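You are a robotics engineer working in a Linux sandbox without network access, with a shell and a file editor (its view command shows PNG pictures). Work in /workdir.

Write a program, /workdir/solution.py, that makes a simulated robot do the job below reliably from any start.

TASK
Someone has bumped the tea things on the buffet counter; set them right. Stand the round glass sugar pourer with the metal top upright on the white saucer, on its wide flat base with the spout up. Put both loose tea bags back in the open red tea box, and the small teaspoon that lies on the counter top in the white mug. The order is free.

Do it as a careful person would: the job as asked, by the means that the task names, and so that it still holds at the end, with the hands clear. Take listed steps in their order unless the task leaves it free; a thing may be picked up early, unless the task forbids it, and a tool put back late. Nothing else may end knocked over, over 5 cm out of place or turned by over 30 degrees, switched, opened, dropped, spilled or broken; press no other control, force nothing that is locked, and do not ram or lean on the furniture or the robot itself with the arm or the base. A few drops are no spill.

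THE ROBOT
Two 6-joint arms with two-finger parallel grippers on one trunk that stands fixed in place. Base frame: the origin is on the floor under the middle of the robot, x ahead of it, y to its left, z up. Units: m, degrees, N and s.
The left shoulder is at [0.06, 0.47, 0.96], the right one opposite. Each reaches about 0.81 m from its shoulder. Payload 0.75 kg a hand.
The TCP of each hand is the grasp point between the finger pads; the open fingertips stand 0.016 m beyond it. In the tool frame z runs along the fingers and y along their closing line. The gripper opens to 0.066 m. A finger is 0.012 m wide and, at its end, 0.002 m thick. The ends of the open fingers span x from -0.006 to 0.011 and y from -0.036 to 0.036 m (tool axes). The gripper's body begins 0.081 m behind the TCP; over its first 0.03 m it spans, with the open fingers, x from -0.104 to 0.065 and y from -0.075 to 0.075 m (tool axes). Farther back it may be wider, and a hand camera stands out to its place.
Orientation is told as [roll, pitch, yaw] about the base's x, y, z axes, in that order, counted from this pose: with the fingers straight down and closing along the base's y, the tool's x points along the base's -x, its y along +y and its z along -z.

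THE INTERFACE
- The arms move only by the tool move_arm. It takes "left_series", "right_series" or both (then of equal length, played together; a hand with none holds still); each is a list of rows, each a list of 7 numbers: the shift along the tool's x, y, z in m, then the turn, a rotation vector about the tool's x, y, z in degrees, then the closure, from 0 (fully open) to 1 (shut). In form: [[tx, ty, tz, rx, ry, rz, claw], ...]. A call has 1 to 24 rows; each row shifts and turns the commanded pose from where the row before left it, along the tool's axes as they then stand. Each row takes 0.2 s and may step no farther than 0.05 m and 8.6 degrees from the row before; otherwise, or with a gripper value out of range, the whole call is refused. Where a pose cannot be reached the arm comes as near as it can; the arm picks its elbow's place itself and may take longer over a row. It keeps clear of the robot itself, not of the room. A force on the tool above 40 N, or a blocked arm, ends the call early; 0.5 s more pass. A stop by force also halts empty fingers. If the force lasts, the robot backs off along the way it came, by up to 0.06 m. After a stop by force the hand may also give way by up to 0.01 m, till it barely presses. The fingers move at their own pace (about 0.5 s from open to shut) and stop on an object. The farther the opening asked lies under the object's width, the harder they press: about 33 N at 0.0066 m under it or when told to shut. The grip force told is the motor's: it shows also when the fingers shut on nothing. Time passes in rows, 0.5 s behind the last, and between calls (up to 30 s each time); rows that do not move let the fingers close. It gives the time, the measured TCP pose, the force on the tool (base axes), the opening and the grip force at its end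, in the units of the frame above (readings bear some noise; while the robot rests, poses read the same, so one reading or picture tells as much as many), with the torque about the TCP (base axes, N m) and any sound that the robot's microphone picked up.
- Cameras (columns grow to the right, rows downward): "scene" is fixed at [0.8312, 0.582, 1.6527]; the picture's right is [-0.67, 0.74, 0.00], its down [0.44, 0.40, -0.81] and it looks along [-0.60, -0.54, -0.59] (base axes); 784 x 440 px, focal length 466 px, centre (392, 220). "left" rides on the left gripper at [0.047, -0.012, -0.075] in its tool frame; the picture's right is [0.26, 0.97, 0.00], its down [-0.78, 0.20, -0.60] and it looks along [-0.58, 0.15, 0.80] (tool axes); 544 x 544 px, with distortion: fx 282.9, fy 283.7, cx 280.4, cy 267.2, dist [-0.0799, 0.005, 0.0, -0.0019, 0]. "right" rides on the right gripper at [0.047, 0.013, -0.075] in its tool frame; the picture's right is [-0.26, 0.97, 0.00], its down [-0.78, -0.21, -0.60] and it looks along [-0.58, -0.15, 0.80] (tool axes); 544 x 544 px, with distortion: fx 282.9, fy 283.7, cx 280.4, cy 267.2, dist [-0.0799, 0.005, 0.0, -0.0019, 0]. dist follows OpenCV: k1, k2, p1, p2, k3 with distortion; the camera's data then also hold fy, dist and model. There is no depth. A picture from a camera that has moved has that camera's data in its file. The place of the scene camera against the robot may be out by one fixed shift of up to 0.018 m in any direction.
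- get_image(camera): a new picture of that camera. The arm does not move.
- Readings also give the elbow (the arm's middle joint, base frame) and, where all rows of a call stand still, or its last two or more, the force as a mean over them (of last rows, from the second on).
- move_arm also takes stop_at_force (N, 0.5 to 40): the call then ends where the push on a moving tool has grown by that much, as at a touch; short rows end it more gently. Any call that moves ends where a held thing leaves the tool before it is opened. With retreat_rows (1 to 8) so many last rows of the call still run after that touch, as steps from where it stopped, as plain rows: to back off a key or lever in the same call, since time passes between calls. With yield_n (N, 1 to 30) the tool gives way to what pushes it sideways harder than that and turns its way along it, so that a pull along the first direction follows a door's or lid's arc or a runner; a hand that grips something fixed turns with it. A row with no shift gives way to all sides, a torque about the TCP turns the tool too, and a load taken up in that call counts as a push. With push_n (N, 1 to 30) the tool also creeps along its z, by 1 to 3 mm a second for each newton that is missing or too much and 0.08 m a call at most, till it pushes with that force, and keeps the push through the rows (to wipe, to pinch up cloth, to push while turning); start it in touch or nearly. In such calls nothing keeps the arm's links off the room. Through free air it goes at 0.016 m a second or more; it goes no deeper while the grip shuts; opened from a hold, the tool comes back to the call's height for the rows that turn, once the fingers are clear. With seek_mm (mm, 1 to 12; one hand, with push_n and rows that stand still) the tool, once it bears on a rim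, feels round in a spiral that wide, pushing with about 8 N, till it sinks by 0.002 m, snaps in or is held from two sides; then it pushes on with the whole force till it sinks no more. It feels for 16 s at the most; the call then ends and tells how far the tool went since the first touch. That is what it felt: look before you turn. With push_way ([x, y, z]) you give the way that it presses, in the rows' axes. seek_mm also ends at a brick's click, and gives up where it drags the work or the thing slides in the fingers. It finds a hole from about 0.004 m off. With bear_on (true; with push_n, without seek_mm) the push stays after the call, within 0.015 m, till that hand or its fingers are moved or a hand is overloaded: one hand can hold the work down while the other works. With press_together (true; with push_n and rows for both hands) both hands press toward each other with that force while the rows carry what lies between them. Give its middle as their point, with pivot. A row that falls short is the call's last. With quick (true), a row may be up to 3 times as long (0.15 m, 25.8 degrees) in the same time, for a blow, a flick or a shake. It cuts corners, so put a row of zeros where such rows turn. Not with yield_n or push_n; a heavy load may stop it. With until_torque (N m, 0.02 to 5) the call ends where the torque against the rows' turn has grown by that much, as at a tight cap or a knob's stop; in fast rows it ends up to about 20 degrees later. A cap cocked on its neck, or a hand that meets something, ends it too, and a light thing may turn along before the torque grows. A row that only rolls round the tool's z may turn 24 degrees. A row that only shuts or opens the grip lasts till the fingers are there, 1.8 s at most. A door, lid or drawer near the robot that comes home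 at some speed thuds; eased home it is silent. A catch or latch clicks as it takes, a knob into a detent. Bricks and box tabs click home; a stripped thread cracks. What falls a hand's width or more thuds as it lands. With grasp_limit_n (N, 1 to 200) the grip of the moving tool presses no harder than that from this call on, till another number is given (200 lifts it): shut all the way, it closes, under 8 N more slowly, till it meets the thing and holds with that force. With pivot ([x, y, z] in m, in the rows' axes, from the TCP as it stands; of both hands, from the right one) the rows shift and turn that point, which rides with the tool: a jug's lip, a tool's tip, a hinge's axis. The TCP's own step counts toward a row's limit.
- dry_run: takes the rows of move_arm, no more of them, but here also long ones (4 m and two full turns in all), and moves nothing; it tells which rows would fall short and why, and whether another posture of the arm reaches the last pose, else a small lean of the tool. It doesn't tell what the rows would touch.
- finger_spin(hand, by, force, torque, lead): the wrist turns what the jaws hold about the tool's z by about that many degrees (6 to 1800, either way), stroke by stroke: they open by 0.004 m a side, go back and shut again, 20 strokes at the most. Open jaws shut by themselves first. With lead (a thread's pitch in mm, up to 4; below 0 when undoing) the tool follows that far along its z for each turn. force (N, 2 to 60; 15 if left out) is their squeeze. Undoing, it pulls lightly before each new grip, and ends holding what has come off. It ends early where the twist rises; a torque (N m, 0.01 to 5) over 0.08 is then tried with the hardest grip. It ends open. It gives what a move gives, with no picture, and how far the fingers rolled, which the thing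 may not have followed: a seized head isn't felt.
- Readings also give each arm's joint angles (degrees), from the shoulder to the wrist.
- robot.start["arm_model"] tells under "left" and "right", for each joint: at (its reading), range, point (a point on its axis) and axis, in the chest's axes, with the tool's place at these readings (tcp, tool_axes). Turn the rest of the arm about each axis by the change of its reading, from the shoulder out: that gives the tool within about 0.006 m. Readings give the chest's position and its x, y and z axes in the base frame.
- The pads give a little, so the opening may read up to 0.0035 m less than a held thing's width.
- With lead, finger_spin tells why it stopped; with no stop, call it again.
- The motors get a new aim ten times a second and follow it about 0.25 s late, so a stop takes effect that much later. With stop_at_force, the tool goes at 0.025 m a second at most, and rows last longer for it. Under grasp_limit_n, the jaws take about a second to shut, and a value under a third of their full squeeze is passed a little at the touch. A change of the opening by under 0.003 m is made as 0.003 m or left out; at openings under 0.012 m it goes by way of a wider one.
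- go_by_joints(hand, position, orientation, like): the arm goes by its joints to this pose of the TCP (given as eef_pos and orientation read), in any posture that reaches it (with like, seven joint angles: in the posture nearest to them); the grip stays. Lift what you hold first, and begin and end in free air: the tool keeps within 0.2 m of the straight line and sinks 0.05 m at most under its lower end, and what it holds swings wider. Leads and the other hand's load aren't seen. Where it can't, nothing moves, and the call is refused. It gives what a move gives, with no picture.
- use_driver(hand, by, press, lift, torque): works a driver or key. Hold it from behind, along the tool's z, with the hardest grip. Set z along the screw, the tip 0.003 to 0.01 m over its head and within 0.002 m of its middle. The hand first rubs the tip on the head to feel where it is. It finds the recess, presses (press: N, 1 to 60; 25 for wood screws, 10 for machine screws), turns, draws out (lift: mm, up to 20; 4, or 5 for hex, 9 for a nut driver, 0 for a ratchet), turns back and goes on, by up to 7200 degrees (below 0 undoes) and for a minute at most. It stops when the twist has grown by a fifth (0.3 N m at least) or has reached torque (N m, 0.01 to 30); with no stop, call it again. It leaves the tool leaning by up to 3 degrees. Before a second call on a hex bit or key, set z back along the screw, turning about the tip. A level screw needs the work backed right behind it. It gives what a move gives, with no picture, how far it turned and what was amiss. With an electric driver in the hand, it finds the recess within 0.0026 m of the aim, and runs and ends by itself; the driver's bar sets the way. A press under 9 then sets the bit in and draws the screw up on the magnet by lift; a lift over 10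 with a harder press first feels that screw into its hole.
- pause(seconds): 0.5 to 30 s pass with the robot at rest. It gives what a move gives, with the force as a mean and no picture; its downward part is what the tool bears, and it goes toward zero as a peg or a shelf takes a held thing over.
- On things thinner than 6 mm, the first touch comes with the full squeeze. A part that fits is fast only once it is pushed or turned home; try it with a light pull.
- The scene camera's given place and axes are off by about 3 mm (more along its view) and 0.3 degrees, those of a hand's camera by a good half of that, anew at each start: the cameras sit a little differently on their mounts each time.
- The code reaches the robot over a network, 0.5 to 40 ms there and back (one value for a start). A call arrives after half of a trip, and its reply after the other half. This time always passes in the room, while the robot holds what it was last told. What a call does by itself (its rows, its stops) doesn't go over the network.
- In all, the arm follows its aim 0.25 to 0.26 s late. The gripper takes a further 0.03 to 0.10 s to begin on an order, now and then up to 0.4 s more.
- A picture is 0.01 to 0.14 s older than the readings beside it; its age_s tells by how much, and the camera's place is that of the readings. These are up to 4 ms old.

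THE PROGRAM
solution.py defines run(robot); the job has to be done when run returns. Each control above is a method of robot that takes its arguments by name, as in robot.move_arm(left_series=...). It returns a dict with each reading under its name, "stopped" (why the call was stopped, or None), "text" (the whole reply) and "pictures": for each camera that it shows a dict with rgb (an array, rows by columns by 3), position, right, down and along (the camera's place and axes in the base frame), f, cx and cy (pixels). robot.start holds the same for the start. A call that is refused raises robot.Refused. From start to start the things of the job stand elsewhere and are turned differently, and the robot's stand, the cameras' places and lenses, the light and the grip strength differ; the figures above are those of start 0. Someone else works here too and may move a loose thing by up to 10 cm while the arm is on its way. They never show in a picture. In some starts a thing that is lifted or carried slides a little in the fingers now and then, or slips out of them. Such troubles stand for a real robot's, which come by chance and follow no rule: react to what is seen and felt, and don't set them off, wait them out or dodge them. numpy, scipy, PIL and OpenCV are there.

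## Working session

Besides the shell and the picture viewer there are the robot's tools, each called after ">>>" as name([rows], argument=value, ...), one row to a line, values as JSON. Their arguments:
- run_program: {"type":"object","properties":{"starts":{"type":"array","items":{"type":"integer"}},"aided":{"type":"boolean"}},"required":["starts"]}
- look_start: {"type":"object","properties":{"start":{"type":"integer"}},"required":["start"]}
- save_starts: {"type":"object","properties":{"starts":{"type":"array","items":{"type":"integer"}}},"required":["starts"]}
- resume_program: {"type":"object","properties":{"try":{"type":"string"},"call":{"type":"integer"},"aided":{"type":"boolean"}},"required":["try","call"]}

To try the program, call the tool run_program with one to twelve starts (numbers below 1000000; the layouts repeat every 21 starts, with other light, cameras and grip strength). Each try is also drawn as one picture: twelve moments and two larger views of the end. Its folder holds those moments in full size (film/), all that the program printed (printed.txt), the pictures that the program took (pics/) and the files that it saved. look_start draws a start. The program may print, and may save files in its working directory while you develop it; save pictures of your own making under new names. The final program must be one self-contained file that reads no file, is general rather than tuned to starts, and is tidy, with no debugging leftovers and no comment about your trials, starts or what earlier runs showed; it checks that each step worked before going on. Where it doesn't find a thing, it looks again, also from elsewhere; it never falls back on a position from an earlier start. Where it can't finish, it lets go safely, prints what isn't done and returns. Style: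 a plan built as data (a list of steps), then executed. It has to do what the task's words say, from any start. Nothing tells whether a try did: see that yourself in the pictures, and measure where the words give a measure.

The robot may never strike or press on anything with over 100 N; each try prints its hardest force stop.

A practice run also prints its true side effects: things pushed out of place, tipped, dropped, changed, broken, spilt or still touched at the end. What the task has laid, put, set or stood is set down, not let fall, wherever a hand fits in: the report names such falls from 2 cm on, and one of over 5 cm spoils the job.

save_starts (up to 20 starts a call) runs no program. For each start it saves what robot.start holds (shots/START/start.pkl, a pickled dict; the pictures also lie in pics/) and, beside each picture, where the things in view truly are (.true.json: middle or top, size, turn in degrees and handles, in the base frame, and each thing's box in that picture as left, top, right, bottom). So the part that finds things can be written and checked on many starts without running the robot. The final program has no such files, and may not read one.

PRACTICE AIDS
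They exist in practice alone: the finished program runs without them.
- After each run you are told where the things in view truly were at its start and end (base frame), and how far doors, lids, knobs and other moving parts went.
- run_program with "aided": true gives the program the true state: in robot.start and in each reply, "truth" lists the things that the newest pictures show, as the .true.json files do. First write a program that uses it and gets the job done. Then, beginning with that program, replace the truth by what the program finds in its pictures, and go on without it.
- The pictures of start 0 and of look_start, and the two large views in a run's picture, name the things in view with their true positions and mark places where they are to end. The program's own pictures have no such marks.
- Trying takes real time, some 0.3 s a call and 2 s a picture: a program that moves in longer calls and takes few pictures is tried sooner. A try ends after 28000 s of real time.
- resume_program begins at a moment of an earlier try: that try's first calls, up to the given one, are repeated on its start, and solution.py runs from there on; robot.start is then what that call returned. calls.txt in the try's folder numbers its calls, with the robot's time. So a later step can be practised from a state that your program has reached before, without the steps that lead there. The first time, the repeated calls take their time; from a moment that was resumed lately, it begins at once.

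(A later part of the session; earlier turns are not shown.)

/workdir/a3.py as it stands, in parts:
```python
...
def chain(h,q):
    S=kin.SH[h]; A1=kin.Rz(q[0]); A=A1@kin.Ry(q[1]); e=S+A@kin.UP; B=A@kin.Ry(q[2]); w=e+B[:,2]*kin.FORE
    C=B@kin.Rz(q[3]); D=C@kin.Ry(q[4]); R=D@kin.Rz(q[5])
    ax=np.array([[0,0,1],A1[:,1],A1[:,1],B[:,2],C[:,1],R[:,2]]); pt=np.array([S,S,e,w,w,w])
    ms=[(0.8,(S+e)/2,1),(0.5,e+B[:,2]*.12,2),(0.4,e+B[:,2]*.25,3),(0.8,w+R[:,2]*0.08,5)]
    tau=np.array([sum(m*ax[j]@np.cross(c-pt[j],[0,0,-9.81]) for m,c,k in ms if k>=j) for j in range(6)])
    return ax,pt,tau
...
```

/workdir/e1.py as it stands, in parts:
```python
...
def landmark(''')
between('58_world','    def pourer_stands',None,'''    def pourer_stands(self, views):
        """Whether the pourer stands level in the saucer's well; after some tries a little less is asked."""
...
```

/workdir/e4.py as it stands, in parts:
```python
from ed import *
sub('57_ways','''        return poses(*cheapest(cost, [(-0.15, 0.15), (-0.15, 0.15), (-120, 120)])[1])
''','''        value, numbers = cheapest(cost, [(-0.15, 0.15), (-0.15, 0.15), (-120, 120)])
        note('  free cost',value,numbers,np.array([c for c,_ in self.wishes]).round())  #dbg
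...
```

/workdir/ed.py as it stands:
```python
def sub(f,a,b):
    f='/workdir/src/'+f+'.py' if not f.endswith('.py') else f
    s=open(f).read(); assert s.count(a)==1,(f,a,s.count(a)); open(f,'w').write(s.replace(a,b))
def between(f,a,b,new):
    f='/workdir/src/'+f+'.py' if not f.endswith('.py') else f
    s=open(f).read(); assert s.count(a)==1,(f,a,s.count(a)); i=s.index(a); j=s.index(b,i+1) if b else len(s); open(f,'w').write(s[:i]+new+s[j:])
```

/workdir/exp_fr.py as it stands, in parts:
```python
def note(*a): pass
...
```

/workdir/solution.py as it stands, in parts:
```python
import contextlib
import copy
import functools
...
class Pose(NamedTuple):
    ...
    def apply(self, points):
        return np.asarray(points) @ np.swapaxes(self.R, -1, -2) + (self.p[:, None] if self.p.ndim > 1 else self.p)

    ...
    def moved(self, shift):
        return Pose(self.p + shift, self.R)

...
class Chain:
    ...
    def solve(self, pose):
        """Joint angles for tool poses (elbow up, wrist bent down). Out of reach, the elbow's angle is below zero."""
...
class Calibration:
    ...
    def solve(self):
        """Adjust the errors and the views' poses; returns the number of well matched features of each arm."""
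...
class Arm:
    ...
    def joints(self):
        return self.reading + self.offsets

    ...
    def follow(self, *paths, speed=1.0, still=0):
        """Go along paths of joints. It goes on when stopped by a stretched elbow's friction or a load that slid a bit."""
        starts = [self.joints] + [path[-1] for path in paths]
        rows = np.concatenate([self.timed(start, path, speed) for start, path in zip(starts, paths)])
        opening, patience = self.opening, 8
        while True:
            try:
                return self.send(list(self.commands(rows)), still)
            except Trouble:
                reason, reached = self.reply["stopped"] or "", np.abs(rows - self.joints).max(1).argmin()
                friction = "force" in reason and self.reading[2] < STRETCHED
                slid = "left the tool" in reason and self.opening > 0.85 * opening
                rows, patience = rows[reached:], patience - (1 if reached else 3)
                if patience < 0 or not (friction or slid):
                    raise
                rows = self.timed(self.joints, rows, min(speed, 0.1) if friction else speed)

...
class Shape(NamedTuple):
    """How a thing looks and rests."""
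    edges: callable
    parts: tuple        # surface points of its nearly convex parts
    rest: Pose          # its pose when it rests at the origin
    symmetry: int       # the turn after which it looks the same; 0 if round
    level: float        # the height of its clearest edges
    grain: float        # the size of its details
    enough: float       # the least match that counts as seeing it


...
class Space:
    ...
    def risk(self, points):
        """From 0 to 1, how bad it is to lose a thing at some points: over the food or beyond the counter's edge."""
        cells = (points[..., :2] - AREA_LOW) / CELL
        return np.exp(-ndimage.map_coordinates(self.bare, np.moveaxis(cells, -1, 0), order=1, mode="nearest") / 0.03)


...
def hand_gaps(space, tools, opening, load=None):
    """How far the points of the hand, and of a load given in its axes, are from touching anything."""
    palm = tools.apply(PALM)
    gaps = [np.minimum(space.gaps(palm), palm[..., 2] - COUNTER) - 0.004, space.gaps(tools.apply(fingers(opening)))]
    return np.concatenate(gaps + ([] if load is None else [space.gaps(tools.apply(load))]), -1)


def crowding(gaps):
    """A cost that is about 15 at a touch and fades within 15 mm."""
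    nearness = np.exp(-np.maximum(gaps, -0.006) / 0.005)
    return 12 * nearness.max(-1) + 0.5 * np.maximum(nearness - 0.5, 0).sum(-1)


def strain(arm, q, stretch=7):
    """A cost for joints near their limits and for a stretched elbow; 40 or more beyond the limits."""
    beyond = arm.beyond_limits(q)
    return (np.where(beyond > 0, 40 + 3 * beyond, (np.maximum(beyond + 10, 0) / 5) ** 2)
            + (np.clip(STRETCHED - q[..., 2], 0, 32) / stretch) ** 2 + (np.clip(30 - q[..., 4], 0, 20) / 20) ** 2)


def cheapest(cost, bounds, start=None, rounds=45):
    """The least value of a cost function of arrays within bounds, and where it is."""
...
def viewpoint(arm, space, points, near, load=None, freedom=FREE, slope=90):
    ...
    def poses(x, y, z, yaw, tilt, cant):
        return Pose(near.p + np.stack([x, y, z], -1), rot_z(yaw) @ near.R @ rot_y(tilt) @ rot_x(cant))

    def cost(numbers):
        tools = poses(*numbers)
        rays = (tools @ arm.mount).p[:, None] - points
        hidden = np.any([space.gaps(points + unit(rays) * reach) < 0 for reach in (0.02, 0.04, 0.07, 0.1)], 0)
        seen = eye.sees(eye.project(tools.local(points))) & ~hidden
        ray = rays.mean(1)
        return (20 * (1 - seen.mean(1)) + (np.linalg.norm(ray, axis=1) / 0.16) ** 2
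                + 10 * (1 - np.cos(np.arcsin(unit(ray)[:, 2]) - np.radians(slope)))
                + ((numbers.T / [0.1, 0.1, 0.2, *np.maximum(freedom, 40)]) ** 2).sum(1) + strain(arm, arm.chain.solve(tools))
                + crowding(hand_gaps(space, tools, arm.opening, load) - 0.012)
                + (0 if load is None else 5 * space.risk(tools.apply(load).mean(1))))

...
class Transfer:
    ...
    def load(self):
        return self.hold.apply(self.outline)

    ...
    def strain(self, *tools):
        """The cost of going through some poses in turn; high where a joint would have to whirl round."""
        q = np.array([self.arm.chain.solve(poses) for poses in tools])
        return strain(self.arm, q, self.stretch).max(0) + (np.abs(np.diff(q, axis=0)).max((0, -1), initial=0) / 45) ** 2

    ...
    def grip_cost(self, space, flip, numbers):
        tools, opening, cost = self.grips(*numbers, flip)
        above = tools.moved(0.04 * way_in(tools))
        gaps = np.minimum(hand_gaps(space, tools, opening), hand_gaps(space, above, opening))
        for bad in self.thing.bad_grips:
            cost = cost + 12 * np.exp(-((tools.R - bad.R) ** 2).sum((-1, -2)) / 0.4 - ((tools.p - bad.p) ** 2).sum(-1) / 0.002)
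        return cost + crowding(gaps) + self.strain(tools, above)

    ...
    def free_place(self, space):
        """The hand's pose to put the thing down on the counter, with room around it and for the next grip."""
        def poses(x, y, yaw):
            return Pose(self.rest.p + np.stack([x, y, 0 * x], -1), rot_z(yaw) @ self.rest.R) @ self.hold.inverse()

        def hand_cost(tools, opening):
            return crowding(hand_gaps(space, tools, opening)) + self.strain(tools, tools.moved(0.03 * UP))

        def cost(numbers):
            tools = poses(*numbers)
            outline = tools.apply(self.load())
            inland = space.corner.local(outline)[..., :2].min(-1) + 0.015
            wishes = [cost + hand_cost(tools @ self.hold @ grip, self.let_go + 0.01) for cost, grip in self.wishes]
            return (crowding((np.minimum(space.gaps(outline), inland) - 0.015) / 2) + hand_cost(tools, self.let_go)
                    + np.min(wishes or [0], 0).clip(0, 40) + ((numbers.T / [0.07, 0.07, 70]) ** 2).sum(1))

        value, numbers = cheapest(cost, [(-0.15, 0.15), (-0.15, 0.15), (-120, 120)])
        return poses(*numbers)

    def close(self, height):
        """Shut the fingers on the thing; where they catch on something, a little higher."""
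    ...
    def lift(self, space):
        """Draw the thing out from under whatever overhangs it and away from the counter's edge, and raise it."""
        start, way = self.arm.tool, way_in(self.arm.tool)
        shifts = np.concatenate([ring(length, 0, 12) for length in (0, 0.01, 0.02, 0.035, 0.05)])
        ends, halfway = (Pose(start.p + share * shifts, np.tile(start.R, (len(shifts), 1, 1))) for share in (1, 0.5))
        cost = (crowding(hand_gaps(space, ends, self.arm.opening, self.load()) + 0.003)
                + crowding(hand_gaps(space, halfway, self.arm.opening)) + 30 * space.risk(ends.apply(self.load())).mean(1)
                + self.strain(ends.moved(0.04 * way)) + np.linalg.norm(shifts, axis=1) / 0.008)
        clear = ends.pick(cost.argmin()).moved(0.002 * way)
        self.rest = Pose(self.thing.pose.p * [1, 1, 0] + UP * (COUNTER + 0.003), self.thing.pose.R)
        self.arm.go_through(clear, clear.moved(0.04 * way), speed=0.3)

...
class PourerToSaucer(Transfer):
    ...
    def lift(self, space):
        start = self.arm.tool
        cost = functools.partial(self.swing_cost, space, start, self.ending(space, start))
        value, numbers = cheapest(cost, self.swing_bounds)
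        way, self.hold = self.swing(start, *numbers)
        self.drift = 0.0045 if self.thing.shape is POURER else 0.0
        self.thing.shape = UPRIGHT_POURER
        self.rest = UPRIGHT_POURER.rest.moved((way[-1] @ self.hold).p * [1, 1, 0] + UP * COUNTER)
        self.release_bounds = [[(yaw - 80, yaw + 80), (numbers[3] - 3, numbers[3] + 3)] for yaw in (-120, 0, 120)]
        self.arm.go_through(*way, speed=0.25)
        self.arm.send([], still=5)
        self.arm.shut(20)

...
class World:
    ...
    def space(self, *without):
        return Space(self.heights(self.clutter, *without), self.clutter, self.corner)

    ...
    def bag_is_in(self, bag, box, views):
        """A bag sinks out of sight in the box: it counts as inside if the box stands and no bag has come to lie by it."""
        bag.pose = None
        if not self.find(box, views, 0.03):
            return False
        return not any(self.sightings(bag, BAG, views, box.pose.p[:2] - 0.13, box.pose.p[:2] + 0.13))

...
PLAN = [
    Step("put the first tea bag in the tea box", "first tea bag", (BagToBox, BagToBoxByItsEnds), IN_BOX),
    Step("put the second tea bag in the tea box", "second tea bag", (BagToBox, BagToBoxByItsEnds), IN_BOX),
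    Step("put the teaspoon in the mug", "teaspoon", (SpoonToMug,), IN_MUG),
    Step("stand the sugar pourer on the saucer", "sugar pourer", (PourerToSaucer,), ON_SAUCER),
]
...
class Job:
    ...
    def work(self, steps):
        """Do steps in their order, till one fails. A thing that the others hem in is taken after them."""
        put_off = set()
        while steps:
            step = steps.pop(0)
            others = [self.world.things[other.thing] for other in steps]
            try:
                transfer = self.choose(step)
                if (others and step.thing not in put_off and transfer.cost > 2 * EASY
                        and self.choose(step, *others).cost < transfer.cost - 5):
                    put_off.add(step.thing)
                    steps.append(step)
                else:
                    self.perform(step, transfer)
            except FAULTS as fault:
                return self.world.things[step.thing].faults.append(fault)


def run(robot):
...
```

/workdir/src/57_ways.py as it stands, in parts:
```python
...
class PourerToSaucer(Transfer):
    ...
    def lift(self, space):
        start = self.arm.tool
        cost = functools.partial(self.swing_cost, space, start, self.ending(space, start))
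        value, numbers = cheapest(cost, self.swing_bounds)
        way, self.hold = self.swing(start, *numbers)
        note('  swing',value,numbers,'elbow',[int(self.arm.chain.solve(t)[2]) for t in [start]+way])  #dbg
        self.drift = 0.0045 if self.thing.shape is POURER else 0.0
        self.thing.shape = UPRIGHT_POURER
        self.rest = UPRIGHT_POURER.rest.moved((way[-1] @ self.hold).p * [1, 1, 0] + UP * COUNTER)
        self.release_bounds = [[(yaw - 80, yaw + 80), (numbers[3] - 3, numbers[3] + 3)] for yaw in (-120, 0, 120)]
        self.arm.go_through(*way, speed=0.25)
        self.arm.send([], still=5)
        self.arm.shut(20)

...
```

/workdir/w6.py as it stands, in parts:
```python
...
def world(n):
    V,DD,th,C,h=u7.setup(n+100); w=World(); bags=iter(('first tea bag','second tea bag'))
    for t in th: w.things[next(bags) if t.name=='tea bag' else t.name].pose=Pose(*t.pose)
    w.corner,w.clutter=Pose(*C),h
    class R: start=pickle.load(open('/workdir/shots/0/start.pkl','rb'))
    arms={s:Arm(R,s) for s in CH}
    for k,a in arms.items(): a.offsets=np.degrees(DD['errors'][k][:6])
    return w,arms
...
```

```bash
cd /workdir && cp -r src src_old6 && python3 - <<'EOF'
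from ed import *
sub('00_head','import contextlib\n','''"""Sets the tea things right: tea bags into the box, teaspoon into the mug, sugar pourer upright onto the saucer.

The job is the list of steps in PLAN. Both hand cameras first survey the counter, which calibrates the arms and
gives the things and the free space around them. For each step a grip and a release are planned, the thing and its
target get a fresh look, and the result is checked in a picture. A new survey follows each fault and the last step.

Lengths are in m and angles in degrees, in the base frame, unless said otherwise.
"""

import contextlib
''')
sub('30_arm','''"""Go along paths of joints. It goes on when stopped by a stretched elbow's friction or a load that slid a bit."""''',
 '''"""Go along paths of joints; go on if stopped by a stretched elbow's friction or a load that slid a bit."""''')
sub('55_plan','''                + ((numbers.T / [0.1, 0.1, 0.2, *np.maximum(freedom, 40)]) ** 2).sum(1) + strain(arm, arm.chain.solve(tools))
                + crowding(hand_gaps(space, tools, arm.opening, load) - 0.012)
''','''                + ((numbers.T / [0.1, 0.1, 0.2, *np.maximum(freedom, 40)]) ** 2).sum(1)
                + strain(arm, arm.chain.solve(tools)) + crowding(hand_gaps(space, tools, arm.opening, load) - 0.012)
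''')
sub('57_ways','''            cost = cost + 12 * np.exp(-((tools.R - bad.R) ** 2).sum((-1, -2)) / 0.4 - ((tools.p - bad.p) ** 2).sum(-1) / 0.002)
''','''            unlike = ((tools.R - bad.R) ** 2).sum((-1, -2)) / 0.4 + ((tools.p - bad.p) ** 2).sum(-1) / 0.002
            cost = cost + 12 * np.exp(-unlike)
''')
sub('57_ways','''                + crowding(hand_gaps(space, halfway, self.arm.opening)) + 30 * space.risk(ends.apply(self.load())).mean(1)
                + self.strain(ends.moved(0.04 * way)) + np.linalg.norm(shifts, axis=1) / 0.008)
''','''                + crowding(hand_gaps(space, halfway, self.arm.opening)) + self.strain(ends.moved(0.04 * way))
                + 30 * space.risk(ends.apply(self.load())).mean(1) + np.linalg.norm(shifts, axis=1) / 0.008)
''')
sub('58_world','''"""A bag sinks out of sight in the box: it counts as inside if the box stands and no bag has come to lie by it."""''',
 '''"""A bag sinks out of sight in the box: it counts as inside if the box stands and no bag lies beside it."""''')
sub('57_ways','''        value, numbers = cheapest(cost, [(-0.15, 0.15), (-0.15, 0.15), (-120, 120)])
        note('  free cost',value,numbers,np.array([c for c,_ in self.wishes]).round())  #dbg
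        return poses(*numbers)
''','''        return poses(*cheapest(cost, [(-0.15, 0.15), (-0.15, 0.15), (-120, 120)])[1])
''')
sub('57_ways','''        value, numbers = cheapest(cost, self.swing_bounds)
''','''        numbers = cheapest(cost, self.swing_bounds)[1]
''')
sub('57_ways',"note('  swing',value,numbers,","note('  swing',numbers,")
sub('40_shapes','''    edges: callable
''','''    edges: callable     # its lines, given the camera's place in its axes
''')
sub('60_job','''                return self.world.things[step.thing].faults.append(fault)
''','''                self.world.things[step.thing].faults.append(fault)
                return
''')
EOF
python3 final.py && python3 -c "import solution" && head -30 solution.py && grep -n "dbg\|truth\|print(" solution.py; md5sum solution.py; free -g; ls runs 2>/dev/null | tail -3; ls
```

```text
unused in saucer_edges {'eye'}
unused in bag_edges {'eye'}
unused in spoon_edges {'eye'}
once ['run'] 1892 lines
"""Sets the tea things right: tea bags into the box, teaspoon into the mug, sugar pourer upright onto the saucer.

The job is the list of steps in PLAN. Both hand cameras first survey the counter, which calibrates the arms and
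gives the things and the free space around them. For each step a grip and a release are planned, the thing and its
target get a fresh look, and the result is checked in a picture. A new survey follows each fault and the last step.

Lengths are in m and angles in degrees, in the base frame, unless said otherwise.
"""

import contextlib
import copy
import functools
import itertools
import math
import operator
from typing import NamedTuple

import cv2
import numpy as np
from scipy import ndimage, optimize
from scipy.spatial.transform import Rotation

# ---------------------------------------------------------------- kinematics

UP = np.array([0.0, 0.0, 1.0])
DOWNWARD = np.diag([-1.0, 1.0, -1.0])      # tool axes at roll = pitch = yaw = 0
UPPER_ARM = np.array([0.05955, 0.0, 0.3])
FOREARM = 0.3
WRIST_TO_TCP = 0.1997
JOINT_LOW = np.array([-170.0, -100.0, 24.0, -150.0, 12.0, -168.0])
1891:            print(f"Not done: {step.text} ({reasons[-1]}).")
14b153c3c25dc018a769c41d38f78032  solution.py
               total        used        free      shared  buff/cache   available
Mem:               3           0           3           0           0           3
Swap:              0           0           0
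028_start5268
028_start5269
028_start5270
a1.py
a10.py
a11.py
a2.py
a3.py
a4.py
a5.py
a6.py
a7.py
a8.py
a9.py
ba.py
build.sh
data
dev.py
dry.py
dsum.py
e1.py
e2.py
e3.py
e4.py
e5.py
e6.py
e7.py
e8.py
ed.py
ev.sh
exp.py
exp_fr.py
final.py
head.py
im.py
keep.py
kin.py
lib.py
mkdata.py
mock.py
mon.sh
mont.py
n.sh
o1.txt
o2.txt
old40.txt
par.sh
passive.py
pics
rd.py
rec.py
rp.py
runs
shots
sm.sh
solution.py
src
src_old1
src_old2
src_old3
src_old4
src_old5
src_old6
start0
summ.py
t1.py
t10.py
t11.py
t12.py
t13.py
t14.py
t2.py
t3.py
t4.py
t5.py
t6.py
t7.py
t8.py
t9.py
u1.py
u10.py
u2.py
u3.py
u4.py
u5.py
u6.py
u7.py
u8.py
u9.py
v1.py
v2.py
v3.py
v4.py
v5.py
v6.py
w1.py
w10.py
w2.py
w3.py
w4.py
w5.py
w6.py
w7.py
w8.py
w9.py
xlib.py
```

>>> run_program(starts=[6300,6301,6302,6303,6304,6305,6306])

```text
start 6300: the program ran to its end; ended at 554 s after 220 calls; force stops 0; side effects: none; picture: runs/029_start6300/film.png
truly, at the start (base frame, m): sugar pourer middle [0.464, -0.062, 0.931], turned 169.0 degrees; saucer middle [0.36, 0.022, 0.91], turned -93.0 degrees; tea bag middle [0.324, 0.167, 0.905], turned 35.0 degrees; tea box middle [0.577, 0.189, 0.939], turned 104.0 degrees; tea bag middle [0.311, 0.308, 0.905], turned -61.0 degrees; teaspoon middle [0.337, -0.109, 0.907], turned -177.0 degrees; mug middle [0.338, -0.206, 0.947], turned -179.0 degrees; walnut half middle [0.422, 0.511, 0.975], turned -88.0 degrees; walnut half middle [0.413, 0.514, 0.962], turned -170.0 degrees; prune middle [0.407, 0.404, 0.957], turned -153.0 degrees; walnut half middle [0.411, 0.563, 0.965], turned -108.0 degrees; walnut half middle [0.41, 0.582, 0.974], turned -179.0 degrees; walnut half middle [0.416, 0.524, 0.949], turned 116.0 degrees; prune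 middle [0.39, 0.382, 0.948], turned -114.0 degrees; walnut half middle [0.437, 0.555, 0.969], turned 123.0 degrees; walnut half middle [0.435, 0.536, 0.96], turned -51.0 degrees
truly, at the end (base frame, m): sugar pourer middle [0.361, 0.025, 0.974], turned -113.0 degrees; saucer middle [0.36, 0.022, 0.91], turned -93.0 degrees; tea box middle [0.577, 0.189, 0.939], turned 104.0 degrees; teaspoon middle [0.372, -0.219, 0.97], turned 125.0 degrees; mug middle [0.338, -0.206, 0.947], turned -179.0 degrees; walnut half middle [0.422, 0.511, 0.975], turned -88.0 degrees; walnut half middle [0.413, 0.514, 0.962], turned -170.0 degrees; prune middle [0.407, 0.404, 0.957], turned -153.0 degrees; walnut half middle [0.411, 0.563, 0.965], turned -108.0 degrees; walnut half middle [0.41, 0.582, 0.974], turned -179.0 degrees; prune middle [0.39, 0.382, 0.948], turned -114.0 degrees; walnut half middle [0.437, 0.555, 0.969], turned 123.0 degrees; walnut half middle [0.435, 0.536, 0.96], turned -51.0 degrees; walnut half middle [0.449, 0.505, 0.962], turned -177.0 degrees; prune middle [0.409, 0.412, 0.941], turned -163.0 degrees; walnut half middle [0.46, 0.521, 0.968], turned 68.0 degrees

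start 6301: the program ran to its end; ended at 405 s after 170 calls; force stops 0; side effects: none; picture: runs/029_start6301/film.png
truly, at the start (base frame, m): sugar pourer middle [0.468, -0.023, 0.931], turned 178.0 degrees; saucer middle [0.32, 0.047, 0.91], turned -83.0 degrees; tea bag middle [0.316, 0.196, 0.905], turned -81.0 degrees; tea box middle [0.452, 0.129, 0.939], turned 95.0 degrees; tea bag middle [0.262, 0.29, 0.905], turned 85.0 degrees; teaspoon middle [0.349, -0.069, 0.907], turned 4.0 degrees; mug middle [0.317, -0.186, 0.947], turned 85.0 degrees; walnut half middle [0.337, 0.535, 0.975], turned -79.0 degrees; prune middle [0.339, 0.428, 0.957], turned -144.0 degrees; walnut half middle [0.328, 0.538, 0.962], turned -161.0 degrees; walnut half middle [0.364, 0.534, 0.962], turned -168.0 degrees; walnut half middle [0.397, 0.537, 0.975], turned 97.0 degrees; walnut half middle [0.385, 0.566, 0.981], turned 38.0 degrees; walnut half middle [0.373, 0.552, 0.968], turned 77.0 degrees; prune middle [0.364, 0.448, 0.95], turned -172.0 degrees; prune middle [0.326, 0.404, 0.948], turned -105.0 degrees
truly, at the end (base frame, m): sugar pourer middle [0.321, 0.037, 0.976], turned -95.0 degrees; saucer middle [0.32, 0.047, 0.91], turned -83.0 degrees; tea bag middle [0.465, 0.13, 0.93]; tea box middle [0.452, 0.129, 0.939], turned 95.0 degrees; tea bag middle [0.455, 0.148, 0.931]; teaspoon middle [0.299, -0.188, 0.971], turned -40.0 degrees; mug middle [0.317, -0.186, 0.947], turned 85.0 degrees; walnut half middle [0.337, 0.535, 0.975], turned -79.0 degrees; prune middle [0.339, 0.428, 0.957], turned -144.0 degrees; walnut half middle [0.328, 0.538, 0.962], turned -161.0 degrees; walnut half middle [0.364, 0.534, 0.962], turned -168.0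 degrees; walnut half middle [0.397, 0.537, 0.975], turned 97.0 degrees; walnut half middle [0.385, 0.566, 0.981], turned 38.0 degrees; walnut half middle [0.373, 0.552, 0.968], turned 77.0 degrees; prune middle [0.364, 0.448, 0.95], turned -172.0 degrees; prune middle [0.326, 0.404, 0.948], turned -105.0 degrees

start 6302: the program ran to its end; ended at 449 s after 178 calls; force stops 0; side effects: none; picture: runs/029_start6302/film.png
truly, at the start (base frame, m): sugar pourer middle [0.577, -0.141, 0.931], turned -180.0 degrees; saucer middle [0.423, -0.068, 0.91], turned 114.0 degrees; tea bag middle [0.497, 0.074, 0.905], turned -88.0 degrees; tea box middle [0.63, 0.093, 0.939], turned -78.0 degrees; tea bag middle [0.348, 0.25, 0.905], turned 78.0 degrees; teaspoon middle [0.459, -0.19, 0.907], turned 6.0 degrees; mug middle [0.487, -0.281, 0.947], turned 150.0 degrees; walnut half middle [0.402, 0.481, 0.974], turned -168.0 degrees; walnut half middle [0.411, 0.518, 0.977], turned -148.0 degrees; walnut half middle [0.407, 0.463, 0.965], turned -98.0 degrees; walnut half middle [0.397, 0.558, 0.978], turned 29.0 degrees; walnut half middle [0.403, 0.509, 0.965], turned -5.0 degrees; walnut half middle [0.421, 0.543, 0.979], turned 29.0 degrees; walnut half middle [0.438, 0.533, 0.986], turned -53.0 degrees; walnut half middle [0.428, 0.414, 0.975], turned -77.0 degrees; walnut half middle [0.434, 0.459, 0.969], turned 134.0 degrees
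truly, at the end (base frame, m): sugar pourer middle [0.426, -0.059, 0.974], turned -117.0 degrees; saucer middle [0.423, -0.068, 0.91], turned 114.0 degrees; tea box middle [0.63, 0.093, 0.939], turned -78.0 degrees; tea bag middle [0.627, 0.054, 0.939]; teaspoon middle [0.517, -0.274, 0.971], turned -144.0 degrees; mug middle [0.487, -0.281, 0.947], turned 150.0 degrees; walnut half middle [0.402, 0.481, 0.974], turned -168.0 degrees; walnut half middle [0.411, 0.518, 0.977], turned -148.0 degrees; walnut half middle [0.407, 0.463, 0.965], turned -98.0 degrees; walnut half middle [0.397, 0.558, 0.978], turned 29.0 degrees; walnut half middle [0.403, 0.509, 0.965], turned -5.0 degrees; walnut half middle [0.421, 0.543, 0.979], turned 29.0 degrees; walnut half middle [0.438, 0.533, 0.986], turned -53.0 degrees; walnut half middle [0.428, 0.414, 0.975], turned -77.0 degrees; walnut half middle [0.434, 0.459, 0.969], turned 134.0 degrees; walnut half middle [0.404, 0.549, 0.965], turned 153.0 degrees

start 6303: the program ran to its end; ended at 451 s after 166 calls; force stops 0; side effects: none; picture: runs/029_start6303/film.png
truly, at the start (base frame, m): sugar pourer middle [0.551, -0.077, 0.93], turned 150.0 degrees; saucer middle [0.461, 0.016, 0.91], turned 170.0 degrees; tea bag middle [0.425, 0.139, 0.905], turned -106.0 degrees; tea box middle [0.552, 0.136, 0.939], turned -6.0 degrees; tea bag middle [0.382, 0.232, 0.905], turned 62.0 degrees; teaspoon middle [0.429, -0.13, 0.907], turned -2.0 degrees; mug middle [0.414, -0.219, 0.947], turned -96.0 degrees; walnut half middle [0.503, 0.497, 0.975], turned -89.0 degrees; walnut half middle [0.494, 0.5, 0.962], turned -171.0 degrees; walnut half middle [0.492, 0.568, 0.974], turned -180.0 degrees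; walnut half middle [0.492, 0.549, 0.965], turned -110.0 degrees; prune middle [0.485, 0.39, 0.957], turned -154.0 degrees; prune middle [0.468, 0.369, 0.948], turned -115.0 degrees; walnut half middle [0.497, 0.51, 0.949], turned 115.0 degrees; walnut half middle [0.498, 0.544, 0.951], turned 87.0 degrees; walnut half middle [0.519, 0.54, 0.969], turned 122.0 degrees
truly, at the end (base frame, m): sugar pourer middle [0.457, 0.012, 0.974], turned -111.0 degrees; saucer middle [0.461, 0.016, 0.91], turned 170.0 degrees; tea bag middle [0.561, 0.126, 0.925]; tea box middle [0.552, 0.136, 0.939], turned -6.0 degrees; teaspoon middle [0.429, -0.183, 0.971], turned -125.0 degrees; mug middle [0.414, -0.219, 0.947], turned -96.0 degrees; walnut half middle [0.503, 0.497, 0.975], turned -89.0 degrees; walnut half middle [0.494, 0.5, 0.962], turned -171.0 degrees; walnut half middle [0.492, 0.568, 0.974], turned -180.0 degrees; walnut half middle [0.492, 0.549, 0.965], turned -110.0 degrees; prune middle [0.485, 0.39, 0.957], turned -154.0 degrees; prune middle [0.468, 0.369, 0.948], turned -115.0 degrees; walnut half middle [0.498, 0.544, 0.951], turned 87.0 degrees; prune middle [0.487, 0.398, 0.941], turned -164.0 degrees; walnut half middle [0.519, 0.54, 0.969], turned 122.0 degrees; walnut half middle [0.516, 0.521, 0.96], turned -52.0 degrees

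start 6304: the program ran to its end; ended at 403 s after 163 calls; force stops 0; side effects: none; picture: runs/029_start6304/film.png
truly, at the start (base frame, m): sugar pourer middle [0.534, -0.085, 0.931], turned 169.0 degrees; saucer middle [0.392, 0.02, 0.91], turned 177.0 degrees; tea bag middle [0.419, 0.14, 0.905], turned 179.0 degrees; tea box middle [0.552, 0.128, 0.939], turned -5.0 degrees; tea bag middle [0.382, 0.233, 0.905], turned -103.0 degrees; teaspoon middle [0.433, -0.106, 0.907], turned 180.0 degrees; mug middle [0.363, -0.201, 0.947], turned 31.0 degrees; walnut half middle [0.5, 0.488, 0.975], turned -89.0 degrees; walnut half middle [0.491, 0.492, 0.962], turned -170.0 degrees; walnut half middle [0.488, 0.56, 0.974], turned -179.0 degrees; walnut half middle [0.489, 0.541, 0.965], turned -109.0 degrees; prune middle [0.483, 0.382, 0.957], turned -154.0 degrees; walnut half middle [0.494, 0.501, 0.949], turned 116.0 degrees; walnut half middle [0.494, 0.535, 0.951], turned 88.0 degrees; walnut half middle [0.515, 0.532, 0.969], turned 123.0 degrees; walnut half middle [0.513, 0.513, 0.96], turned -52.0 degrees
truly, at the end (base frame, m): sugar pourer middle [0.392, 0.03, 0.974], turned -102.0 degrees; saucer middle [0.392, 0.02, 0.91], turned 177.0 degrees; tea box middle [0.552, 0.128, 0.939], turned -5.0 degrees; tea bag middle [0.506, 0.135, 0.928]; teaspoon middle [0.363, -0.224, 0.97], turned 132.0 degrees; mug middle [0.363, -0.201, 0.947], turned 31.0 degrees; walnut half middle [0.5, 0.488, 0.975], turned -89.0 degrees; walnut half middle [0.491, 0.492, 0.962], turned -170.0 degrees; walnut half middle [0.488, 0.56, 0.974], turned -179.0 degrees; walnut half middle [0.489, 0.541, 0.965], turned -109.0 degrees; prune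 middle [0.483, 0.382, 0.957], turned -154.0 degrees; walnut half middle [0.494, 0.535, 0.951], turned 88.0 degrees; prune middle [0.466, 0.36, 0.948], turned -115.0 degrees; walnut half middle [0.515, 0.532, 0.969], turned 123.0 degrees; walnut half middle [0.513, 0.513, 0.96], turned -52.0 degrees; walnut half middle [0.494, 0.587, 0.965], turned -16.0 degrees

start 6305: the program ran to its end; ended at 625 s after 243 calls; force stops 0; side effects: none; picture: runs/029_start6305/film.png
truly, at the start (base frame, m): sugar pourer middle [0.591, -0.181, 0.931], turned 170.0 degrees; saucer middle [0.439, -0.096, 0.91], turned -96.0 degrees; tea bag middle [0.469, 0.055, 0.905], turned 67.0 degrees; tea box middle [0.604, 0.032, 0.939], turned -4.0 degrees; tea bag middle [0.444, 0.258, 0.905], turned 18.0 degrees; teaspoon middle [0.467, -0.208, 0.907], turned -4.0 degrees; mug middle [0.429, -0.313, 0.947], turned -143.0 degrees; walnut half middle [0.53, 0.462, 0.974], turned -178.0 degrees; walnut half middle [0.531, 0.444, 0.965], turned -108.0 degrees; walnut half middle [0.535, 0.489, 0.965], turned -15.0 degrees; walnut half middle [0.545, 0.496, 0.977], turned -158.0 degrees; walnut half middle [0.539, 0.539, 0.978], turned 18.0 degrees; walnut half middle [0.543, 0.391, 0.975], turned -87.0 degrees; walnut half middle [0.534, 0.395, 0.962], turned -169.0 degrees; walnut half middle [0.544, 0.529, 0.965], turned 143.0 degrees; walnut half middle [0.536, 0.438, 0.951], turned 89.0 degrees
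truly, at the end (base frame, m): sugar pourer middle [0.439, -0.093, 0.974], turned -112.0 degrees; saucer middle [0.439, -0.096, 0.91], turned -96.0 degrees; tea box middle [0.6, 0.034, 0.939], turned -3.0 degrees; teaspoon middle [0.462, -0.281, 0.974], turned -130.0 degrees; mug middle [0.429, -0.313, 0.947], turned -143.0 degrees; walnut half middle [0.53, 0.462, 0.974], turned -178.0 degrees; walnut half middle [0.531, 0.444, 0.965], turned -108.0 degrees; walnut half middle [0.535, 0.489, 0.965], turned -15.0 degrees; walnut half middle [0.545, 0.496, 0.977], turned -158.0 degrees; walnut half middle [0.539, 0.539, 0.978], turned 18.0 degrees; walnut half middle [0.543, 0.391, 0.975], turned -87.0 degrees; walnut half middle [0.534, 0.395, 0.962], turned -169.0 degrees; walnut half middle [0.544, 0.529, 0.965], turned 143.0 degrees; walnut half middle [0.536, 0.438, 0.951], turned 89.0 degrees; walnut half middle [0.56, 0.52, 0.979], turned 19.0 degrees; walnut half middle [0.558, 0.435, 0.969], turned 124.0 degrees

start 6306: the program ran to its end; ended at 1097 s after 431 calls; force stops 0; side effects: none; picture: runs/029_start6306/film.png
truly, at the start (base frame, m): sugar pourer middle [0.561, -0.204, 0.931], turned 172.0 degrees; saucer middle [0.406, -0.133, 0.91], turned 85.0 degrees; tea bag middle [0.398, 0.006, 0.905], turned 60.0 degrees; tea box middle [0.534, 0.008, 0.939], turned 4.0 degrees; tea bag middle [0.345, 0.198, 0.905], turned 46.0 degrees; teaspoon middle [0.468, -0.271, 0.907], turned 13.0 degrees; mug middle [0.408, -0.383, 0.947], turned -10.0 degrees; walnut half middle [0.398, 0.501, 0.978], turned 27.0 degrees; walnut half middle [0.411, 0.46, 0.977], turned -150.0 degrees; walnut half middle [0.4, 0.424, 0.974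], turned -170.0 degrees; walnut half middle [0.422, 0.485, 0.979], turned 27.0 degrees; walnut half middle [0.401, 0.451, 0.965], turned -7.0 degrees; walnut half middle [0.438, 0.474, 0.986], turned -56.0 degrees; walnut half middle [0.405, 0.492, 0.965], turned 151.0 degrees; walnut half middle [0.404, 0.405, 0.965], turned -100.0 degrees; walnut half middle [0.407, 0.447, 0.949], turned 62.0 degrees
truly, at the end (base frame, m): sugar pourer middle [0.401, -0.135, 0.974], turned -75.0 degrees; saucer middle [0.406, -0.133, 0.91], turned 85.0 degrees; tea box middle [0.534, 0.008, 0.939], turned 4.0 degrees; teaspoon middle [0.397, -0.397, 0.97], turned 132.0 degrees; mug middle [0.408, -0.383, 0.947], turned -10.0 degrees; walnut half middle [0.398, 0.501, 0.978], turned 27.0 degrees; walnut half middle [0.411, 0.46, 0.977], turned -150.0 degrees; walnut half middle [0.4, 0.424, 0.974], turned -170.0 degrees; walnut half middle [0.422, 0.485, 0.979], turned 27.0 degrees; walnut half middle [0.401, 0.451, 0.965], turned -7.0 degrees; walnut half middle [0.438, 0.474, 0.986], turned -56.0 degrees; walnut half middle [0.405, 0.492, 0.965], turned 151.0 degrees; walnut half middle [0.404, 0.405, 0.965], turned -100.0 degrees; walnut half middle [0.407, 0.447, 0.949], turned 62.0 degrees; walnut half middle [0.444, 0.499, 0.972], turned -91.0 degrees; walnut half middle [0.429, 0.468, 0.957], turned 62.0 degrees
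Not done: put the teaspoon in the mug (the teaspoon is not to be seen).
```

View /workdir/runs/029_start6306/film.png

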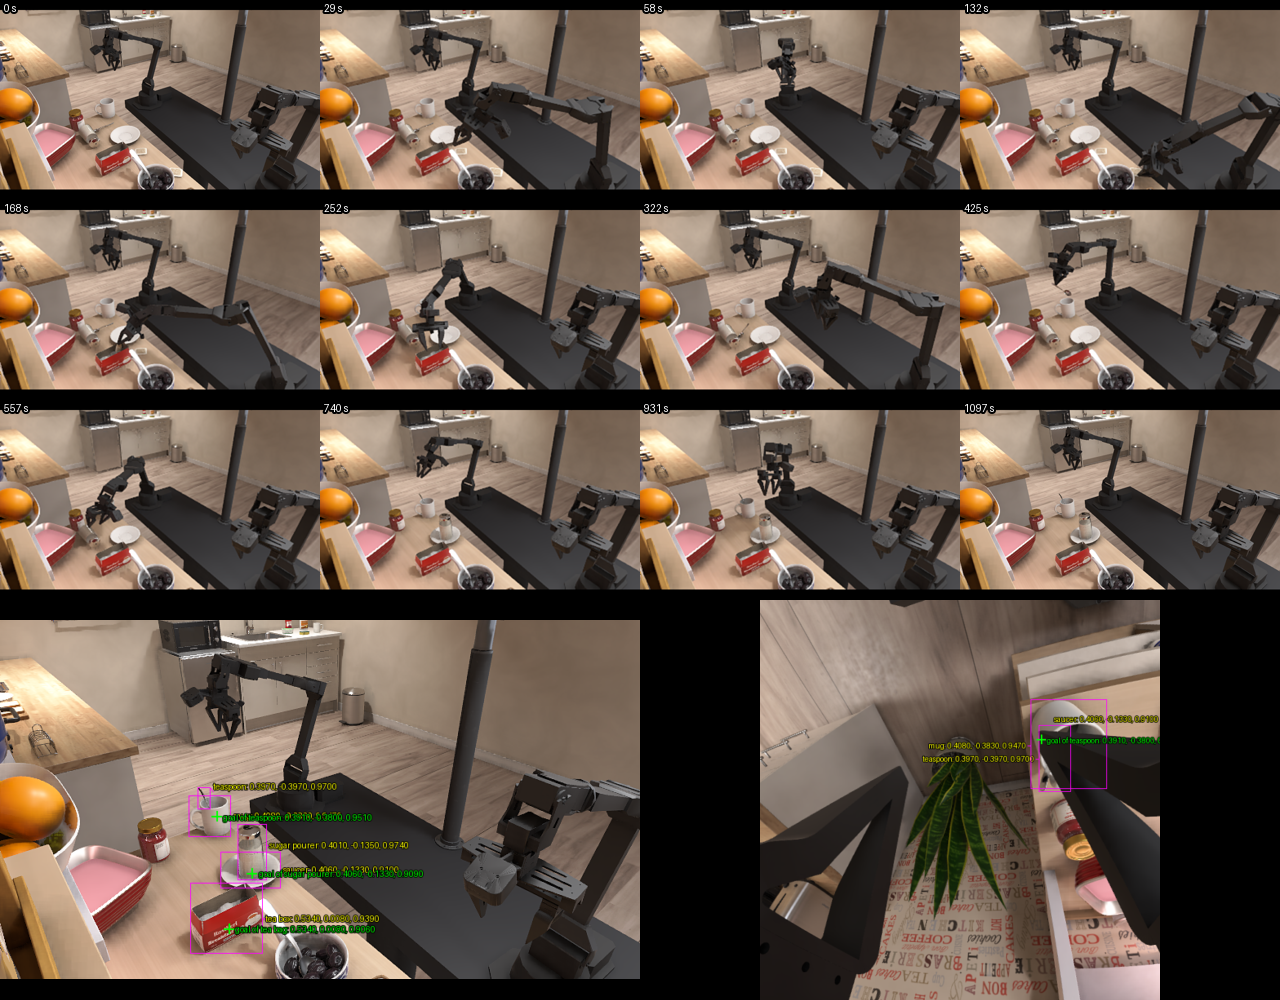

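```bash
cd /workdir; ls runs/029_start6306 runs/029_start6306/film; ls runs/029_start6306/pics | wc -l; ls runs/029_start6306/pics | tr '\n' ' ' | head -c 3000; echo; cat im.py; head -c 1500 runs/029_start6306/calls.txt
```

```text
runs/029_start6306:
calls.txt
film
film.png
pics
printed.txt
solution.py

runs/029_start6306/film:
00_0s.png
01_29s.png
02_58s.png
03_132s.png
04_168s.png
05_252s.png
06_322s.png
07_425s.png
08_557s.png
09_740s.png
10_931s.png
11_1097s.png
286
000_left.json 000_left.png 000_right.json 000_right.png 000_scene.json 000_scene.png 005_left.json 005_left.png 007_left.json 007_left.png 010_left.json 010_left.png 012_left.json 012_left.png 015_left.json 015_left.png 017_left.json 017_left.png 020_left.json 020_left.png 027_right.json 027_right.png 029_right.json 029_right.png 032_right.json 032_right.png 034_right.json 034_right.png 037_right.json 037_right.png 039_right.json 039_right.png 042_right.json 042_right.png 047_left.json 047_left.png 054_left.json 054_left.png 069_left.json 069_left.png 072_left.json 072_left.png 078_left.json 078_left.png 083_right.json 083_right.png 085_right.json 085_right.png 096_right.json 096_right.png 100_right.json 100_right.png 106_right.json 106_right.png 109_right.json 109_right.png 111_right.json 111_right.png 132_left.json 132_left.png 134_left.json 134_left.png 136_left.json 136_left.png 139_left.json 139_left.png 141_left.json 141_left.png 143_left.json 143_left.png 145_left.json 145_left.png 151_right.json 151_right.png 153_right.json 153_right.png 155_right.json 155_right.png 157_right.json 157_right.png 159_right.json 159_right.png 162_right.json 162_right.png 164_right.json 164_right.png 169_right.json 169_right.png 172_right.json 172_right.png 183_right.json 183_right.png 187_right.json 187_right.png 192_right.json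 192_right.png 195_right.json 195_right.png 200_left.json 200_left.png 202_left.json 202_left.png 204_left.json 204_left.png 207_left.json 207_left.png 209_left.json 209_left.png 211_left.json 211_left.png 213_left.json 213_left.png 218_right.json 218_right.png 221_right.json 221_right.png 223_right.json 223_right.png 225_right.json 225_right.png 227_right.json 227_right.png 229_right.json 229_right.png 231_right.json 231_right.png 235_right.json 235_right.png 238_right.json 238_right.png 252_right.json 252_right.png 258_right.json 258_right.png 264_right.json 264_right.png 269_left.json 269_left.png 272_left.json 272_left.png 274_left.json 274_left.png 276_left.json 276_left.png 278_left.json 278_left.png 280_left.json 280_left.png 282_left.json 282_left.png 287_right.json 287_right.png 289_right.json 289_right.png 292_right.json 292_right.png 294_right.json 294_right.png 296_right.json 296_right.png 298_right.json 298_right.png 300_right.json 300_right.png 306_left.json 306_left.png 308_left.json 308_left.png 310_left.json 310_left.png 312_left.json 312_left.png 314_left.json 314_left.png 316_left.json 316_left.png 318_left.json 318_left.png 324_right.json 324_right.png 326_right.json 326_right.png 328_right.json 328_right.png 330_right.json 330_right.png 332_right.json 332_right.png 334_right.json 334_right.png 336_right.json 336_right.png 342_left.json 342_left.png 344_left.json 344_left.png 346_left.json 346_left.png 348_left.json 348_left.png 350_left.json 350_left.png 352_left.json 352_left.png 354_left.json 354_left.png 359_right.json 359_right.png 361_right.json 361_right.png 364_right.json 364_right.png 366_right.json 366_rig
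"""im.py RUN from to [scale]: sheet of the recorded pictures"""
import sys,glob,cv2,numpy as np,re
run,a,b=sys.argv[1],int(sys.argv[2]),int(sys.argv[3]); sc=float(sys.argv[4]) if len(sys.argv)>4 else .6
F=sorted((int(re.search(r'im_(\d+)_',f)[1]),f) for f in glob.glob(f'/workdir/runs/{run}/im_*')); ims=[]
for c,f in F:
    if a<=c<=b:
        im=cv2.resize(cv2.imdecode(np.fromfile(f,np.uint8),1),(int(544*sc),)*2,interpolation=cv2.INTER_AREA); cv2.putText(im,str(c),(5,22),0,.7,(0,255,0),2); ims.append(im)
cols=min(len(ims),int(1700/544/sc)); ims+=[ims[0]*0]*(-len(ims)%cols)
cv2.imwrite('/workdir/pics/m.png',np.vstack([np.hstack(ims[k:k+cols]) for k in range(0,len(ims),cols)])[...,::-1])
1 0.8 s go_by_joints
2 6.1 s move_arm
3 8.2 s move_arm
4 8.2 s get_image
5 10.7 s move_arm
6 10.7 s get_image
7 14.2 s move_arm
8 14.2 s get_image
9 18.7 s move_arm
10 18.7 s get_image
11 23.5 s move_arm
12 23.5 s get_image
13 26.4 s move_arm
14 26.4 s get_image
15 29.1 s move_arm
16 29.1 s get_image
17 34.0 s move_arm
18 34.8 s go_by_joints
19 40.1 s move_arm
20 42.2 s move_arm
21 42.2 s get_image
22 44.7 s move_arm
23 44.7 s get_image
24 48.2 s move_arm
25 48.2 s get_image
26 52.8 s move_arm
27 52.8 s get_image
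28 57.5 s move_arm
29 57.5 s get_image
30 60.4 s move_arm
31 60.4 s get_image
32 63.1 s move_arm
33 63.1 s get_image
34 68.1 s move_arm
35 103.4 s move_arm
36 107.7 s move_arm
37 107.7 s get_image
38 114.0 s move_arm
39 119.3 s move_arm
40 124.6 s move_arm
41 129.9 s move_arm
42 129.9 s get_image
43 131.7 s move_arm
44 132.8 s move_arm
45 133.7 s move_arm
46 135.2 s move_arm
47 138.3 s move_arm
48 139.2 s move_arm
49 141.7 s move_arm
50 148.7 s move_arm
51 154.1 s move_arm
52 158.3 s move_arm
53 158.3 s get_image
54 164.1 s move_arm
55 165.2 s move_arm
56 165.2 s get_image
57 168.5 s move_arm
58 170.4 s move_arm
59 172.5 s move_arm
60 174.9 s move_arm
61 174.9 s get_image
62 209.2 s move_arm
63 215.2 s move_arm
64 217.1 s move_arm
65 217.1 s get_image
66 220.2 s move_arm
67 220.2 s get_image
68 221.8 s move_arm
69 222.7 s move_arm
70 224.4 s move_arm
71 229.0 s move_arm
72 229.9 s move_arm
73 232.4 s move_arm
74 239.2 s move_arm
75 241.1 s move_arm
76 241.1 s get_ima
```

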